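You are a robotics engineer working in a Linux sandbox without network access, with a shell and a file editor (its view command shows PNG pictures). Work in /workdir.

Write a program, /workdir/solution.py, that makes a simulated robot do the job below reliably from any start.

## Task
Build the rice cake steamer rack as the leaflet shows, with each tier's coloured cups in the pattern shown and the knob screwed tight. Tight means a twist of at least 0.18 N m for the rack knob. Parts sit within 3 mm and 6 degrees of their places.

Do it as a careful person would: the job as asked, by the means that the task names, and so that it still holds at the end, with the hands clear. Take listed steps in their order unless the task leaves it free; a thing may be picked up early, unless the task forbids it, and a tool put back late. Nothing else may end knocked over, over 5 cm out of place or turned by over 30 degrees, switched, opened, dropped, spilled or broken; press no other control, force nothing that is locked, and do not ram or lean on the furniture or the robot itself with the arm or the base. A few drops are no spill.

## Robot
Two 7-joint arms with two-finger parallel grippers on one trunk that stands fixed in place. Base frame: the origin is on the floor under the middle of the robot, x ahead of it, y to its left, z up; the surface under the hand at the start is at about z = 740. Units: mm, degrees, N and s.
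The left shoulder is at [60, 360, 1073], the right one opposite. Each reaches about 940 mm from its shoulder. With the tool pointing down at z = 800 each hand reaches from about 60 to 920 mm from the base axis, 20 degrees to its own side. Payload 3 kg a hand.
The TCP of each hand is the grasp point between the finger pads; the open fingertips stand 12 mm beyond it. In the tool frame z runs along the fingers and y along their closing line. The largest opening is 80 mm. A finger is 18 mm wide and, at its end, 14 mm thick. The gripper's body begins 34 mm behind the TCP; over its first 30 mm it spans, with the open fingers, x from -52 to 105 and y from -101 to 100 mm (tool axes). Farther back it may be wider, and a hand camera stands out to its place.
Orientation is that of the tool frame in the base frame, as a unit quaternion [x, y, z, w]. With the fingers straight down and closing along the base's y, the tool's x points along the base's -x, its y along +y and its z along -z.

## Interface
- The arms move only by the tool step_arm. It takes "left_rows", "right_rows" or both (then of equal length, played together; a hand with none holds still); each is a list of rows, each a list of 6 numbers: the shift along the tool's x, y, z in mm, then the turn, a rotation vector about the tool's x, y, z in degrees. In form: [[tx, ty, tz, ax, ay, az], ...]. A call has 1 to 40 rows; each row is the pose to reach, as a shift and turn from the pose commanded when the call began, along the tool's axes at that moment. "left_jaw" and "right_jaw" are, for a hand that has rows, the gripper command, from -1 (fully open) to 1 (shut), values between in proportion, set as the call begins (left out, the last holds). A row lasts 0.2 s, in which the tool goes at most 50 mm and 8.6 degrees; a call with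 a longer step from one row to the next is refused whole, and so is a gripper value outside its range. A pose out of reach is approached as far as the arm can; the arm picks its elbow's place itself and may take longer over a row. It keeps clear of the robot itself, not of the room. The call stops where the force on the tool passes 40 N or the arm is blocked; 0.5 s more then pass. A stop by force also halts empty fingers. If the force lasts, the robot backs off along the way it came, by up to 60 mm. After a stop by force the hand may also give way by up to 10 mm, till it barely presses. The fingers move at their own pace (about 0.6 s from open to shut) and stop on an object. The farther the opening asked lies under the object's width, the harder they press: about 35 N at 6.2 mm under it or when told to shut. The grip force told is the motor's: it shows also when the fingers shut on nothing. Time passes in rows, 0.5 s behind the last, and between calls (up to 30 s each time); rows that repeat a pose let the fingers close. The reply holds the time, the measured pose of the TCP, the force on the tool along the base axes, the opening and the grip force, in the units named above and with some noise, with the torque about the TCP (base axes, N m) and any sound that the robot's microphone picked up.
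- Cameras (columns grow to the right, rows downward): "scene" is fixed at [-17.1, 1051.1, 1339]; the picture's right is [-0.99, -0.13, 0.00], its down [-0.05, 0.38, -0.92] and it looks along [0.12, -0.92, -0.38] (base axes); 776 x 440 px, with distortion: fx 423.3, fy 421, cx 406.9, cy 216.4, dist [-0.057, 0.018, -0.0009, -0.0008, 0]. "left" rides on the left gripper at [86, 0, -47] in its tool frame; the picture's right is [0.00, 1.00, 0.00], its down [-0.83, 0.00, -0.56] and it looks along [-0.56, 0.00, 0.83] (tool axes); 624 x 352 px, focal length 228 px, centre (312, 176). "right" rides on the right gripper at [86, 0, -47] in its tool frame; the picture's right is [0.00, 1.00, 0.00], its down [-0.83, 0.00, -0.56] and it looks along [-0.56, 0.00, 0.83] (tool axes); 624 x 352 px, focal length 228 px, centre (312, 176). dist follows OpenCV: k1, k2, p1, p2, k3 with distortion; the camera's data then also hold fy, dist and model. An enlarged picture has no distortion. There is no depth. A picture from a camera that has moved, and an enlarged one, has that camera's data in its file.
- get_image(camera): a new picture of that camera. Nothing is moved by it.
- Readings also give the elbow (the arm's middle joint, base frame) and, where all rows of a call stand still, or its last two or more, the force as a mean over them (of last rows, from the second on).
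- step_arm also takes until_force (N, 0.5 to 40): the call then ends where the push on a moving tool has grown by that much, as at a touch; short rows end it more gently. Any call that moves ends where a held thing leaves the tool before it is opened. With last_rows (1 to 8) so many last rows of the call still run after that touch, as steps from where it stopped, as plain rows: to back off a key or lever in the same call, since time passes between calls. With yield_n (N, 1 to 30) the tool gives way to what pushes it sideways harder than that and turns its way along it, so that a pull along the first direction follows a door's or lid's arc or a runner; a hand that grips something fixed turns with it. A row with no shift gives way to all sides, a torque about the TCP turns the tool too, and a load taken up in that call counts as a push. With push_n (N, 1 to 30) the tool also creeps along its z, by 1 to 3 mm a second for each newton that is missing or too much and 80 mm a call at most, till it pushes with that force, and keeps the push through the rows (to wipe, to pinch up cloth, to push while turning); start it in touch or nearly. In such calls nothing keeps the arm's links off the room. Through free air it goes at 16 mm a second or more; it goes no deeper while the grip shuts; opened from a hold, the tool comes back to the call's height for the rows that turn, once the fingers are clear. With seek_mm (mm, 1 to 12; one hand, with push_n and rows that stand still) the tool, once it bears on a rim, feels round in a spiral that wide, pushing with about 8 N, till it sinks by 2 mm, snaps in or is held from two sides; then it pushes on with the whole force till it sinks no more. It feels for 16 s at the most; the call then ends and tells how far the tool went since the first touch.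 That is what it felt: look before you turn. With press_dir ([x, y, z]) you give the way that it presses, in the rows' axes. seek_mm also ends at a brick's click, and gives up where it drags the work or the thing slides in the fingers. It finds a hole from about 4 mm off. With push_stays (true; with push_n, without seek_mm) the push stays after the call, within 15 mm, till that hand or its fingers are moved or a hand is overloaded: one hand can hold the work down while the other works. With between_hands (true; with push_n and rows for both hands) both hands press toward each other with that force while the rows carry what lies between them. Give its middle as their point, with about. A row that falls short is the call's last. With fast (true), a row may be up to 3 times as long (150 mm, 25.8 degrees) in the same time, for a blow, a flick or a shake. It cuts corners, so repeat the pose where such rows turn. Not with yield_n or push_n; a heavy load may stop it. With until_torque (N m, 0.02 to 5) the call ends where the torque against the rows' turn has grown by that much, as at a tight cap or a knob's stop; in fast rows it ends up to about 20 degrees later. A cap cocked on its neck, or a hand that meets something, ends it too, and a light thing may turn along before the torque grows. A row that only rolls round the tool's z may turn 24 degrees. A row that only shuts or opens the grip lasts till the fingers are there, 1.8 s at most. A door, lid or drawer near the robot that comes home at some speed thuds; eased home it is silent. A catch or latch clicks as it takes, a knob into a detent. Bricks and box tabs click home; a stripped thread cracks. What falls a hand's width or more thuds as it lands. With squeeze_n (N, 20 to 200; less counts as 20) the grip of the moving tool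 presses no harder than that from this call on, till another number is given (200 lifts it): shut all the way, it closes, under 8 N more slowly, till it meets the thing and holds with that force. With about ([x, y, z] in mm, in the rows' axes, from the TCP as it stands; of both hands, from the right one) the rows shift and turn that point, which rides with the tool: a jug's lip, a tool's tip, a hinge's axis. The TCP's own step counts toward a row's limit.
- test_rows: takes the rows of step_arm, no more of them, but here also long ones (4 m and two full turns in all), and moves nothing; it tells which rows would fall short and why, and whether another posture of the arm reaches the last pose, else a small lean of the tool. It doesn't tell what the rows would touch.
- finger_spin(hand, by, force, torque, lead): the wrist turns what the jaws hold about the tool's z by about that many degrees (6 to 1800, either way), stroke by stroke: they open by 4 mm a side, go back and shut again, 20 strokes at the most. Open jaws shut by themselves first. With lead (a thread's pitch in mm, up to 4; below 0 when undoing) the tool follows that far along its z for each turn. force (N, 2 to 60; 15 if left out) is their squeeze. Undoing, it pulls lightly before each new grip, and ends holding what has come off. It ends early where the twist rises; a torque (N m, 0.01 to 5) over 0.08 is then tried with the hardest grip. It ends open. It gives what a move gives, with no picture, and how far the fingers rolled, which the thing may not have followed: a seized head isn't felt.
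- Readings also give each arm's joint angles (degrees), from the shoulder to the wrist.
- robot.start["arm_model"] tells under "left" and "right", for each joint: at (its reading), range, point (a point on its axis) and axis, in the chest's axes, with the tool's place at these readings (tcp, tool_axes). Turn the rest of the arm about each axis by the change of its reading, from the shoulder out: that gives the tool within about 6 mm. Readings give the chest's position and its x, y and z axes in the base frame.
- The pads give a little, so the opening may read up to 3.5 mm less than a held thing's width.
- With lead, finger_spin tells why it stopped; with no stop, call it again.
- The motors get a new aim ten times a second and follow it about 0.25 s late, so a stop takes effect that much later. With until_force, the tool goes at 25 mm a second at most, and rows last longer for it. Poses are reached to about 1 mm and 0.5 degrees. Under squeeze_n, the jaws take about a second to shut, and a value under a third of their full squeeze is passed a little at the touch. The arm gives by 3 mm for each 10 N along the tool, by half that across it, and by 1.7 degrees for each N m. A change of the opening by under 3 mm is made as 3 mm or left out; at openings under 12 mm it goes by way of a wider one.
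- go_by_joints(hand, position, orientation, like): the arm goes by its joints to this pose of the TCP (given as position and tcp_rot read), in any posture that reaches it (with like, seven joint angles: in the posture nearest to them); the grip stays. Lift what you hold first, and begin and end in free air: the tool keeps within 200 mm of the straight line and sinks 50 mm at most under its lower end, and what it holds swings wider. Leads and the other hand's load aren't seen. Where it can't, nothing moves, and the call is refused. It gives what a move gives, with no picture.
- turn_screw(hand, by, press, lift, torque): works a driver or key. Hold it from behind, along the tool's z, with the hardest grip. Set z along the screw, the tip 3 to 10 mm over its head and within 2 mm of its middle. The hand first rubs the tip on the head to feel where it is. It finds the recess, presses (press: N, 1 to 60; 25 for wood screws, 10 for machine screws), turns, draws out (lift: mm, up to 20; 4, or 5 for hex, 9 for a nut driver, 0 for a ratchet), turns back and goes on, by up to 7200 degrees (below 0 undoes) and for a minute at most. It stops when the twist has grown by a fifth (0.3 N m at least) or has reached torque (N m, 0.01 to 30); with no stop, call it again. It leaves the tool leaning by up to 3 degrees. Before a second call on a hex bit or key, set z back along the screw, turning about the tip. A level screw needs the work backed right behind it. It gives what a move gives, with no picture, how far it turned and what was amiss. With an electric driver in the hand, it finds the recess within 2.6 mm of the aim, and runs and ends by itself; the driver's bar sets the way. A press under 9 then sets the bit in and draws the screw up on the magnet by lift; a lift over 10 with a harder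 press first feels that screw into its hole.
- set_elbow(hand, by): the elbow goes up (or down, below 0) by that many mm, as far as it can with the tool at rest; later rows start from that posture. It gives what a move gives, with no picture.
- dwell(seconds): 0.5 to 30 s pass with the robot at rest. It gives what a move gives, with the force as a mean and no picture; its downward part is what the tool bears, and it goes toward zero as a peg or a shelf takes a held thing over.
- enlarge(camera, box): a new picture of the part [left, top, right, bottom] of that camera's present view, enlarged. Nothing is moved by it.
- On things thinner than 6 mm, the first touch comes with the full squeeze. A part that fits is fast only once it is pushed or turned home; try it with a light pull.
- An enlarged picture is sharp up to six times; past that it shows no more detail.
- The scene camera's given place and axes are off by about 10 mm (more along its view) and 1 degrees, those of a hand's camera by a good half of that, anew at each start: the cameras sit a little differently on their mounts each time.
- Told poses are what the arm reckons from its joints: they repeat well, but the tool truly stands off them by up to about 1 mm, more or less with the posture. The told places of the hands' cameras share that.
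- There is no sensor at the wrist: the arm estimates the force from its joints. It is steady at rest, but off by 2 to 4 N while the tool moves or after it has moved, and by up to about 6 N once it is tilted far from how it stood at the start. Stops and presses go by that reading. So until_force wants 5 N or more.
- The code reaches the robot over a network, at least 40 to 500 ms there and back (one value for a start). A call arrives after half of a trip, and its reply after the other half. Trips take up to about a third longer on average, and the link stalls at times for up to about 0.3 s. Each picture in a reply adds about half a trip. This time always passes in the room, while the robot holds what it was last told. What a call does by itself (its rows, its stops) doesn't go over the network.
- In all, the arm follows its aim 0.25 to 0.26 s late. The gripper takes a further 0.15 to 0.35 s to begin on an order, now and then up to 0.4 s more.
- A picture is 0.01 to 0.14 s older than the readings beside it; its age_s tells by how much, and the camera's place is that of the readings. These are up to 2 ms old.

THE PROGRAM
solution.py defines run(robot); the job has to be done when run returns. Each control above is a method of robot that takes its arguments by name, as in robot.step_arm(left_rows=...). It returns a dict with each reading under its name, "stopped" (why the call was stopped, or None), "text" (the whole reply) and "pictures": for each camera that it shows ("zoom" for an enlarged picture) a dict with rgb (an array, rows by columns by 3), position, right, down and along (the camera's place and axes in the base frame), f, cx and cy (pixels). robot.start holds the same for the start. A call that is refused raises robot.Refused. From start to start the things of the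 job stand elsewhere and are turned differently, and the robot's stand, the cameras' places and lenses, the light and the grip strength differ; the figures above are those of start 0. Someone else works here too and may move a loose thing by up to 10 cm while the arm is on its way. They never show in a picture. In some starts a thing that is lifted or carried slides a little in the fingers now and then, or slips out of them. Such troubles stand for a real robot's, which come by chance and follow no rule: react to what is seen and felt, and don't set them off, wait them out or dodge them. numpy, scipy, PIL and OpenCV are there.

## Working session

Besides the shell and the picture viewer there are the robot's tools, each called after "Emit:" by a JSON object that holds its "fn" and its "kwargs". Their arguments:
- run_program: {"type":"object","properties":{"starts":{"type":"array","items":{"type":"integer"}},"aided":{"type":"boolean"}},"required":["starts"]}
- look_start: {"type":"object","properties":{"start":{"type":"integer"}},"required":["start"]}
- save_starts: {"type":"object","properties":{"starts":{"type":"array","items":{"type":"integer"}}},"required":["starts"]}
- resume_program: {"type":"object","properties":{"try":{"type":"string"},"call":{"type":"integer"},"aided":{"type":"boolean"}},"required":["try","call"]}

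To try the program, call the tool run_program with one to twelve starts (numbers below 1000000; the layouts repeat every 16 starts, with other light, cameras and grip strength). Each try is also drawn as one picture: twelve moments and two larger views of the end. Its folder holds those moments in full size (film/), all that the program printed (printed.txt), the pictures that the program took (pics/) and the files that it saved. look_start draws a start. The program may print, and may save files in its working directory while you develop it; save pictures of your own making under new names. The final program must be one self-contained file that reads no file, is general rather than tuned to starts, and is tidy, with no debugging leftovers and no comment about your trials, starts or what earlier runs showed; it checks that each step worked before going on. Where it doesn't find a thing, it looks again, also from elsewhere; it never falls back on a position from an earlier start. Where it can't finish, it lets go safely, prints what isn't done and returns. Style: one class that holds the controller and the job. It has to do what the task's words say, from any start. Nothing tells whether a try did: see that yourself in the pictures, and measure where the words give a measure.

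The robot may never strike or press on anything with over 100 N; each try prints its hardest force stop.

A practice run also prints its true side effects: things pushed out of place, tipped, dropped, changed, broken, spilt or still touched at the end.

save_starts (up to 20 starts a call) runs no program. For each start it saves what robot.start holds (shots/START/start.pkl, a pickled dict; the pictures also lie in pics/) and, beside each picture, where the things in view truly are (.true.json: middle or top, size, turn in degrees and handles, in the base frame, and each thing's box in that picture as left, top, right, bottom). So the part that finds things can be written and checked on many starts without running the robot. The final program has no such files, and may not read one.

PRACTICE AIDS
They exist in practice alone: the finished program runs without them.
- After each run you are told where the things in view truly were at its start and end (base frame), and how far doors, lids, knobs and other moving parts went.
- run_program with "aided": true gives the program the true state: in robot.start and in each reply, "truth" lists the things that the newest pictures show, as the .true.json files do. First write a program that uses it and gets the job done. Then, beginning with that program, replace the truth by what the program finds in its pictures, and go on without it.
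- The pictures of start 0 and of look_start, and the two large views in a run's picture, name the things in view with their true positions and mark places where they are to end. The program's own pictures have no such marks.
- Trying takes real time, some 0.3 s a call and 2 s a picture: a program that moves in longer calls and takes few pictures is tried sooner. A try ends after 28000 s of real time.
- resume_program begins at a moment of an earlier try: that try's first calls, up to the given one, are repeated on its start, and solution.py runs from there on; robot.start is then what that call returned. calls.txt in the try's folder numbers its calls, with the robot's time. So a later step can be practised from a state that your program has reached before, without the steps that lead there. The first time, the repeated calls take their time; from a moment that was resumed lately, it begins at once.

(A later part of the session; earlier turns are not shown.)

Emit:
{"fn": "run_program", "kwargs": {"starts": [1025,1093,1144,1110], "aided": true}}

```text
start 1025: the program ran to its end; ended at 529 s after 309 calls; force stops 0; side effects: none; picture: runs/026_start1025/film.png
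truly, at the start (base frame, mm): steamer rack base middle [552.0, -80.0, 800.0], turned -101.0 degrees; pink cake cup middle [377.0, 219.0, 762.0], turned -39.0 degrees; green cake cup middle [306.0, 117.0, 754.0], turned -10.0 degrees; pink cake cup middle [677.0, 365.0, 758.0], turned 34.0 degrees; green cake cup middle [661.0, 194.0, 762.0], turned 101.0 degrees; pink cake cup middle [326.0, 304.0, 759.0], turned 33.0 degrees; green cake cup middle [619.0, 97.0, 759.0], turned 28.0 degrees; yellow cake cup middle [474.0, 96.0, 759.0], turned 75.0 degrees; yellow cake cup middle [813.0, 223.0, 754.0], turned 158.0 degrees; purple cake cup middle [464.0, 429.0, 754.0], turned -8.0 degrees; yellow cake cup middle [591.0, 401.0, 754.0], turned -125.0 degrees; yellow cake cup middle [349.0, 401.0, 754.0], turned 110.0 degrees; purple cake cup middle [541.0, 313.0, 762.0], turned -90.0 degrees; steamer rack tier middle [537.0, -360.0, 767.0], turned -94.0 degrees; rack knob middle [360.0, -304.0, 763.0], turned 57.0 degrees; wide white board middle [500.0, 230.0, 744.0], turned -90.0 degrees
truly, at the end (base frame, mm): steamer rack base middle [553.0, -80.0, 800.0], turned -101.0 degrees; pink cake cup middle [541.0, -142.0, 770.0], turned -101.0 degrees; green cake cup middle [490.0, -100.0, 774.0], turned 57.0 degrees; pink cake cup middle [505.0, -38.0, 770.0], turned 39.0 degrees; green cake cup middle [601.0, -121.0, 770.0], turned 80.0 degrees; pink cake cup middle [615.0, -59.0, 770.0], turned 81.0 degrees; green cake cup middle [567.0, -17.0, 770.0], turned 39.0 degrees; yellow cake cup middle [474.0, 96.0, 759.0], turned 75.0 degrees; yellow cake cup middle [813.0, 223.0, 754.0], turned 158.0 degrees; yellow cake cup middle [591.0, 401.0, 754.0], turned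 -125.0 degrees; purple cake cup middle [541.0, 313.0, 762.0], turned -90.0 degrees; spacer tube middle [538.0, -93.0, 766.0], turned -168.0 degrees; steamer rack tier middle [537.0, -360.0, 767.0], turned -94.0 degrees; rack knob middle [360.0, -304.0, 763.0], turned 57.0 degrees; white cake box right front ear middle [411.0, 600.0, 741.0], turned to -0.0 degrees (shut 90.0, open 0.0); white cake box right side middle [518.0, 600.0, 741.0], turned to -0.0 degrees (shut 90.0, open 0.0)
truly, parts that move: white cake box right lid wing turns from 90 (shut) to 0 (open) degrees: 0 at the start, 0 to 0 on the way, 0 at the end; white cake box right front ear turns from 90 (shut) to 0 (open) degrees: -0 at the start, -0 to -0 on the way, -0 at the end; white cake box right side turns from 90 (shut) to 0 (open) degrees: -0 at the start, -0 to -0 on the way, -0 at the end
245 Setback: no pink cup is in sight and in reach
341 Setback: DEV DROP spacer at [-35.8 -13.5   0. ] over rack
372 Setback: no spacer is in sight and in reach
410 Setback: no spacer is in sight and in reach
465 Setback: no spacer is in sight and in reach
523 Setback: no spacer is in sight and in reach
529 Not done: spacer, tier, upper cups, knob, tightening the knob.
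real 843 s, 309 calls

start 1093: the program ran to its end; ended at 349 s after 232 calls; force stops 1, the hardest at 40 N; side effects: none; picture: runs/026_start1093/film.png
truly, at the start (base frame, mm): steamer rack base middle [579.0, 29.0, 800.0], turned -89.0 degrees; pink cake cup middle [484.0, 409.0, 758.0], turned -89.0 degrees; green cake cup middle [520.0, 206.0, 762.0], turned -80.0 degrees; pink cake cup middle [702.0, 466.0, 754.0], turned -131.0 degrees; green cake cup middle [488.0, 285.0, 762.0], turned 170.0 degrees; pink cake cup middle [608.0, 211.0, 762.0], turned -151.0 degrees; green cake cup middle [672.0, 293.0, 762.0], turned 69.0 degrees; yellow cake cup middle [353.0, 211.0, 758.0], turned 13.0 degrees; yellow cake cup middle [403.0, 465.0, 754.0], turned 129.0 degrees; purple cake cup middle [653.0, 366.0, 762.0], turned 179.0 degrees; yellow cake cup middle [598.0, 475.0, 754.0], turned -108.0 degrees; yellow cake cup middle [416.0, 308.0, 762.0], turned 11.0 degrees; purple cake cup middle [572.0, 355.0, 762.0], turned -90.0 degrees; spacer tube middle [446.0, -112.0, 766.0], turned 85.0 degrees; steamer rack tier middle [616.0, -330.0, 767.0], turned 8.0 degrees; rack knob middle [566.0, -116.0, 755.0], turned 55.0 degrees
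truly, at the end (base frame, mm): steamer rack base middle [579.0, 30.0, 800.0], turned -89.0 degrees; pink cake cup middle [524.0, 60.0, 770.0], turned -28.0 degrees; green cake cup middle [526.0, -3.0, 770.0], turned -29.0 degrees; pink cake cup middle [633.0, 61.0, 770.0], turned 160.0 degrees; green cake cup middle [635.0, -1.0, 770.0], turned -177.0 degrees; pink cake cup middle [580.0, -35.0, 770.0], turned 140.0 degrees; green cake cup middle [579.0, 93.0, 770.0], turned 51.0 degrees; yellow cake cup middle [353.0, 211.0, 758.0], turned 13.0 degrees; yellow cake cup middle [403.0, 465.0, 754.0], turned 129.0 degrees; purple cake cup middle [653.0, 366.0, 762.0], turned 179.0 degrees; yellow cake cup middle [598.0, 475.0, 754.0], turned -108.0 degrees; yellow cake cup middle [416.0, 308.0, 762.0], turned 11.0 degrees; purple cake cup middle [572.0, 355.0, 762.0], turned -90.0 degrees; spacer tube middle [579.0, 30.0, 782.0], turned 62.0 degrees; steamer rack tier middle [616.0, -330.0, 767.0], turned 8.0 degrees; rack knob middle [566.0, -116.0, 755.0], turned 55.0 degrees
261 Setback: DEV DROP spacer at [-89.4 -28.1   0. ] over rack
real 621 s, 232 calls
spacer is on

start 1144: the program ran to its end; ended at 425 s after 249 calls; force stops 0; side effects: none; picture: runs/026_start1144/film.png
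truly, at the start (base frame, mm): steamer rack base middle [616.0, 49.0, 800.0], turned -86.0 degrees; pink cake cup middle [454.0, 329.0, 762.0], turned 99.0 degrees; green cake cup middle [506.0, 409.0, 762.0], turned -41.0 degrees; pink cake cup middle [674.0, 413.0, 762.0], turned -90.0 degrees; green cake cup middle [834.0, 363.0, 754.0], turned 35.0 degrees; pink cake cup middle [391.0, 232.0, 762.0], turned 12.0 degrees; green cake cup middle [689.0, 256.0, 762.0], turned 115.0 degrees; yellow cake cup middle [495.0, 231.0, 762.0], turned -107.0 degrees; yellow cake cup middle [844.0, 455.0, 754.0], turned 7.0 degrees; purple cake cup middle [700.0, 521.0, 754.0], turned -100.0 degrees; yellow cake cup middle [596.0, 210.0, 762.0], turned 72.0 degrees; yellow cake cup middle [373.0, 332.0, 758.0], turned 139.0 degrees; purple cake cup middle [591.0, 413.0, 762.0], turned -90.0 degrees; spacer tube middle [396.0, 144.0, 766.0], turned -119.0 degrees; steamer rack tier middle [591.0, -164.0, 767.0], turned 0.0 degrees; rack knob middle [427.0, -172.0, 763.0], turned 96.0 degrees
truly, at the end (base frame, mm): steamer rack base middle [616.0, 49.0, 800.0], turned -86.0 degrees; pink cake cup middle [559.0, 76.0, 770.0], turned 123.0 degrees; green cake cup middle [564.0, 13.0, 770.0], turned -37.0 degrees; pink cake cup middle [669.0, 84.0, 770.0], turned -156.0 degrees; green cake cup middle [612.0, 112.0, 770.0], turned 41.0 degrees; pink cake cup middle [621.0, -17.0, 770.0], turned -34.0 degrees; green cake cup middle [674.0, 20.0, 770.0], turned 109.0 degrees; yellow cake cup middle [495.0, 231.0, 762.0], turned -107.0 degrees; yellow cake cup middle [844.0, 455.0, 754.0], turned 7.0 degrees; purple cake cup middle [700.0, 521.0, 754.0], turned -100.0 degrees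; yellow cake cup middle [596.0, 210.0, 762.0], turned 72.0 degrees; yellow cake cup middle [373.0, 332.0, 758.0], turned 139.0 degrees; purple cake cup middle [591.0, 413.0, 762.0], turned -90.0 degrees; spacer tube middle [616.0, 49.0, 782.0], turned 155.0 degrees; steamer rack tier middle [590.0, -164.0, 767.0], turned 0.0 degrees; rack knob middle [427.0, -172.0, 763.0], turned 96.0 degrees
288 Setback: DEV DROP spacer at [-21.1  50.1   0. ] over tier
334 Setback: no spacer is in sight and in reach
real 698 s, 249 calls
spacer is on

start 1110: the program ran to its end; ended at 413 s after 237 calls; force stops 0; side effects: none; picture: runs/026_start1110/film.png
truly, at the start (base frame, mm): steamer rack base middle [557.0, 61.0, 800.0], turned -92.0 degrees; pink cake cup middle [542.0, 330.0, 762.0], turned -90.0 degrees; green cake cup middle [316.0, 253.0, 754.0], turned 26.0 degrees; pink cake cup middle [592.0, 556.0, 754.0], turned 61.0 degrees; green cake cup middle [392.0, 510.0, 754.0], turned 167.0 degrees; pink cake cup middle [634.0, 339.0, 762.0], turned 37.0 degrees; green cake cup middle [638.0, 212.0, 762.0], turned 31.0 degrees; yellow cake cup middle [441.0, 210.0, 762.0], turned 38.0 degrees; yellow cake cup middle [763.0, 384.0, 754.0], turned -55.0 degrees; purple cake cup middle [400.0, 406.0, 762.0], turned -21.0 degrees; yellow cake cup middle [542.0, 247.0, 762.0], turned -90.0 degrees; yellow cake cup middle [376.0, 330.0, 762.0], turned -90.0 degrees; purple cake cup middle [542.0, 413.0, 762.0], turned -90.0 degrees; spacer tube middle [370.0, -63.0, 750.0], turned -2.0 degrees; steamer rack tier middle [567.0, -242.0, 767.0], turned -87.0 degrees; wide white board middle [500.0, 330.0, 744.0], turned -90.0 degrees
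truly, at the end (base frame, mm): steamer rack base middle [557.0, 63.0, 800.0], turned -92.0 degrees; pink cake cup middle [555.0, -2.0, 770.0], turned -163.0 degrees; green cake cup middle [500.0, 34.0, 770.0], turned -96.0 degrees; pink cake cup middle [613.0, 93.0, 770.0], turned -20.0 degrees; green cake cup middle [559.0, 127.0, 770.0], turned 135.0 degrees; pink cake cup middle [502.0, 96.0, 770.0], turned 56.0 degrees; green cake cup middle [611.0, 29.0, 770.0], turned 20.0 degrees; yellow cake cup middle [441.0, 210.0, 762.0], turned 38.0 degrees; yellow cake cup middle [763.0, 384.0, 754.0], turned -55.0 degrees; purple cake cup middle [400.0, 406.0, 762.0], turned -21.0 degrees; yellow cake cup middle [542.0, 247.0, 762.0], turned -90.0 degrees; yellow cake cup middle [376.0, 330.0, 762.0], turned -90.0 degrees; purple cake cup middle [542.0, 413.0, 762.0], turned -90.0 degrees; spacer tube middle [557.0, 64.0, 782.0], turned 61.0 degrees; steamer rack tier middle [567.0, -242.0, 767.0], turned -87.0 degrees; rack knob middle [302.0, -298.0, 755.0], turned 32.0 degrees
truly, parts that move: white cake box right front ear turns from 90 (shut) to 0 (open) degrees: -0 at the start, -0 to -0 on the way, -0 at the end
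307 Setback: DEV DROP spacer at [-28.8 -65.5   0. ] over rack
real 675 s, 237 calls
spacer is on
```

```bash
cd /workdir && grep -n -B7 -A5 -E "passed|force limit|40 N|overload" runs/026_start1093/dev.txt | cut -c1-330 | head -40; echo; grep -B12 "no pink cup" runs/026_start1025/dev.txt | cut -c1-170; echo; awk '/DEV DROP spacer/{f=1} f' runs/026_start1144/dev.txt | grep -E "PRINT|PLAN|shut|     +spacer " | cut -c1-150 | head -12
```

```text
176- 289.4 #204 PLAN 1 ('left', ' spacer [457.7 -23.4 750.3] tilt90.2 q0.72', 'pitch -45', 44, np.float64(22.4))
177- 305.4 #207     fit 1 (4, 2.5, 6)  spacer [460.3 -22.6 749.7] tilt90.5 q0.53 err[ 1.3  0.4 -0.3] T.tilt90 T.yaw-76
178- 305.4 #207     fit 1 (4, 0.5, 3)  spacer [460.3 -22.6 750.5] tilt90.1 q0.53 err[1.3 0.4 0.5] T.tilt90 T.yaw-76
179- 305.4 #207     fit 1 (4, 0.5, 3)  spacer [459.1 -22.8 758.5] tilt89.8 q0.35 err[0.1 0.2 8.5] T.tilt90 T.yaw-76
180- 307.9 #209     fit 2 (4, 2.5, 6)  spacer [460.3 -22.4 749.4] tilt92.2 q0.60 err[ 1.3  0.6 -0.6] T.tilt90 T.yaw-76
181- 307.9 #209     fit 2 (4, 0.5, 3)  spacer [460.5 -22.3 750.4] tilt91.6 q0.60 err[1.5 0.7 0.4] T.tilt90 T.yaw-76
182- 307.9 #209     fit 2 (4, 0.5, 3)  spacer [462.3 -21.8 758.5] tilt90.2 q0.43 err[3.3 1.2 8.5] T.tilt90 T.yaw-76
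183: 309.0 #211    reply left [443.3, -26.3, 755.2] [1.0, -1.0, -3.1] 43.90 ['stops so far: 1, the hardest at 40 N', 'stopped in row 13 (left hand): the force on the tool passed its limit at 40 N (the readings are from after the stop); the commanded pose is now the measured one'] stopped in row 13 (left hand): the force on the t
184: 312.1 #212    reply left [444.6, -26.2, 755.2] [0.5, -1.6, -4.3] 21.30 ['stops so far: 1, the hardest at 40 N'] 
185- 313.8 #212   shut spacer [444.6, -26.2, 755.2] 21.30 34.90
186: 313.8 #213    reply left [444.3, -27.1, 923.5] [0.8, -0.8, -4.3] 21.30 ['stops so far: 1, the hardest at 40 N'] 
187: 316.4 #214    reply left [580.5, 36.3, 937.2] [0.7, 0.0, -1.6] 21.30 ['stops so far: 1, the hardest at 40 N'] 
188- 320.3 #214   JOINTS left [580.5  36.3 937.2] [ -14.   25.   41.  120.   47.   39. -114.] [256.0, 353.9, 1334.1]
189- 320.3 #215   track False 14 [579.5  29.8 755. ] -89.01 -89.01 err[0.5 0.8 0. ] T.tilt0 T.yaw-89
190: 320.3 #216    reply left [568.7, 31.0, 932.7] [0.5, -2.7, -0.4] 21.30 ['stops so far: 1, the hardest at 40 N'] 
191- 324.1 #217   track True 140 [578.9  29.4 755. ] -89.04 -89.04 err[-0.1  0.4  0. ] T.tilt0 T.yaw-89
192: 324.1 #218    reply left [573.6, 72.2, 925.6] [-0.5, -2.1, -2.0] 21.30 ['stops so far: 1, the hardest at 40 N'] 
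193- 327.0 #219   track True 140 [579.1  29.3 755. ] -89.05 -89.05 err[0.1 0.3 0. ] T.tilt0 T.yaw-89
194: 327.0 #220    reply left [579.4, 34.0, 936.0] [0.7, -1.4, -1.5] 21.30 ['stops so far: 1, the hardest at 40 N'] 
195- 329.5 #221   hold before [ 8.6  0.  16.1] [-0.707, 0.0, -0.707]
196- 329.5 #221   hold [ 8.5 -0.2 16.4] [-0.727, -0.005, -0.686] 21.30  spacer [578.3  28.6 918.3] tilt2.0 q0.85 err[-0.7 -0.4 -0.7] T.tilt2 T.yaw62
197: 329.5 #222    reply left [580.9, 35.5, 937.1] [0.1, -0.7, -1.7] 21.30 ['stops so far: 1, the hardest at 40 N'] 
198: 330.6 #223    reply left [579.9, 35.5, 908.6] [0.0, -0.6, -2.4] 21.30 ['stops so far: 1, the hardest at 40 N'] 
199: 331.9 #224    reply left [580.5, 35.0, 908.6] [0.5, 0.2, -2.0] 21.30 ['stops so far: 1, the hardest at 40 N'] 
200: 332.9 #225    reply left [580.7, 35.7, 897.2] [0.4, -0.5, -1.3] 21.30 ['stops so far: 1, the hardest at 40 N'] 
201: 334.8 #226    reply left [580.4, 35.0, 832.4] [0.8, -2.5, 0.0] 21.30 ['stops so far: 1, the hardest at 40 N'] 
202- 338.9 #226   ROD spacer True [-0.  -0.2  0.9] [0.8, -2.5, 0.0]
203: 338.9 #227    reply left [580.4, 35.0, 832.4] [1.2, -1.8, -0.5] 36.10 ['stops so far: 1, the hardest at 40 N'] 
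204: 339.9 #228    reply left [580.0, 35.4, 936.3] [1.4, -1.1, -0.6] 36.10 ['stops so far: 1, the hardest at 40 N'] 
205: 341.9 #229    reply left [568.9, 31.2, 933.9] [-0.6, -2.0, -0.7] 36.10 ['stops so far: 1, the hardest at 40 N'] 
206- 345.6 #230   track True 140 [578.7  30.2 755. ] -89.11 -89.11 err[-0.3  0.2  0. ] T.tilt0 T.yaw-89
207: 345.6 #231    reply left [573.5, 73.2, 918.8] [-0.8, -0.3, -1.6] 36.10 ['stops so far: 1, the hardest at 40 N'] 
208- 348.5 #232   track True 140 [579.2  29.8 755. ] -89.08 -89.08 err[ 0.2 -0.2  0. ] T.tilt0 T.yaw-89
209- 348.5 #232     fit 2 (4, 3, 5) pink cup [579.6 -34.6 770.7] tilt3.2 q0.77 err[-0.4  0.4  0.7] T.tilt0 T.yaw140
210- 348.5 #232   sits True pink 0 off [-0.6 -0.4  0.7]
211- 348.5 #232     fit 2 (4, 3, 5) green cup [634.2  -0.9 770.5] tilt2.6 q0.67 err[-0.8  0.1  0.5] T.tilt0 T.yaw-177
212- 348.5 #232   sits True green 1 off [-1.   0.4  0.5]

 218.8 #135     fit 2 (4, 2.5, 6) green cup [620.6  96.2 759.6] tilt24.7 q1.00 err[ 1.6 -0.8  0.6] T.tilt25 T.yaw28
 218.8 #135     fit 2 (4, 0.5, 0.2) green cup [620.8  93.1 762. ] tilt0.0 q0.37 err[ 1.8 -3.9  3. ] T.tilt25 T.yaw28
 227.5 #140   shut cup [620.6, 90.4, 772.2] 44.50 17.70
 231.6 #143   track True 14 [554.3 -79.6 755. ] -101.32 -101.32 err[1.3 0.4 0. ] T.tilt0 T.yaw-101
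 231.6 #143   hold before [-4.3  0.  13.5] [0.276, 0.0, -0.961]
 231.6 #143   hold [-4.4 -0.1 13.7] [0.306, 0.009, -0.952] 44.50 green cup [567.2 -16.8 906. ] tilt1.8 q0.73 err[ 0.2  0.2 -0. ] T.tilt2 T.yaw39
 241.8 #151   hold before [-4.4 -0.1 13.7] [0.306, 0.009, -0.952]
 241.8 #151   hold [-4.7 -0.3 13.6] [0.307, 0.014, -0.952] 44.50 green cup [567.  -16.2 770.2] tilt0.4 q0.52 err[ 0.  -0.2  0.2] T.tilt0 T.yaw39
 241.8 #151   ring True [0.1 0.3 0.2] foot [0.2 0.7 0.2] tilt 0.40 [-1.6, -0.1, -0.9] joints [ 31.  39.   6. 108. -33.  42. -56.]
 245.3 #154   track True 14 [554.3 -79.3 755. ] -101.30 -101.30 err[1.3 0.7 0. ] T.tilt0 T.yaw-101
 245.3 #154     fit 1 (4, 3, 5) green cup [568.4 -16.5 770.9] tilt0.7 q1.00 err[1.4 0.5 0.9] T.tilt0 T.yaw39
 245.3 #154   sits True green 3 off [1.5 0.  0.9]
 245.3 #154 PRINT Setback: no pink cup is in sight and in reach

 287.9 #173 PRINT Setback: DEV DROP spacer at [-21.1  50.1   0. ] over tier
 320.9 #195       spacer [520.3 -27.9 749.5] tilt88.2 q0.71 m0.88 err[-0.7 -1.9 -0.5] T.tilt90 T.yaw-84
 320.9 #195 PLAN 1 ('right', ' spacer [520.3 -27.9 749.5] tilt91.8 q0.71', 'pitch 70', 44, np.float64(25.0))
 333.8 #199 PRINT Setback: no spacer is in sight and in reach
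 365.9 #221       spacer [520.1 -24.5 751.2] tilt87.3 q0.67 m0.69 err[-0.9  1.5  1.2] T.tilt90 T.yaw-84
 365.9 #221 PLAN 1 ('left', ' spacer [520.1 -24.5 751.2] tilt92.7 q0.67', 'pitch 70', 44, np.float64(22.4))
 392.5 #233   shut spacer [506.7, -27.5, 757.3] 21.10 37.40
```

```bash
cd /workdir && cat mk.sh && ./mk.sh && wc -l solution.py src/*.py && ls runs | tail -8
```

```text
#!/bin/bash
cd /workdir
cat src/a_geometry.py src/b_vision.py src/c_builder.py > tmp/core.py
cat tmp/core.py "$@" > solution.py
python -c "import ast;ast.parse(open('solution.py').read())" && wc solution.py
 1481  9329 74216 solution.py
  1481 solution.py
   262 src/a_geometry.py
   504 src/b_vision.py
   715 src/c_builder.py
     8 src/w_d1.py
    22 src/w_d2.py
    86 src/w_dev.py
    26 src/w_drop.py
  3104 total
025_start1059
025_start1093
025_start1144
025_start1161
026_start1025
026_start1093
026_start1110
026_start1144
```

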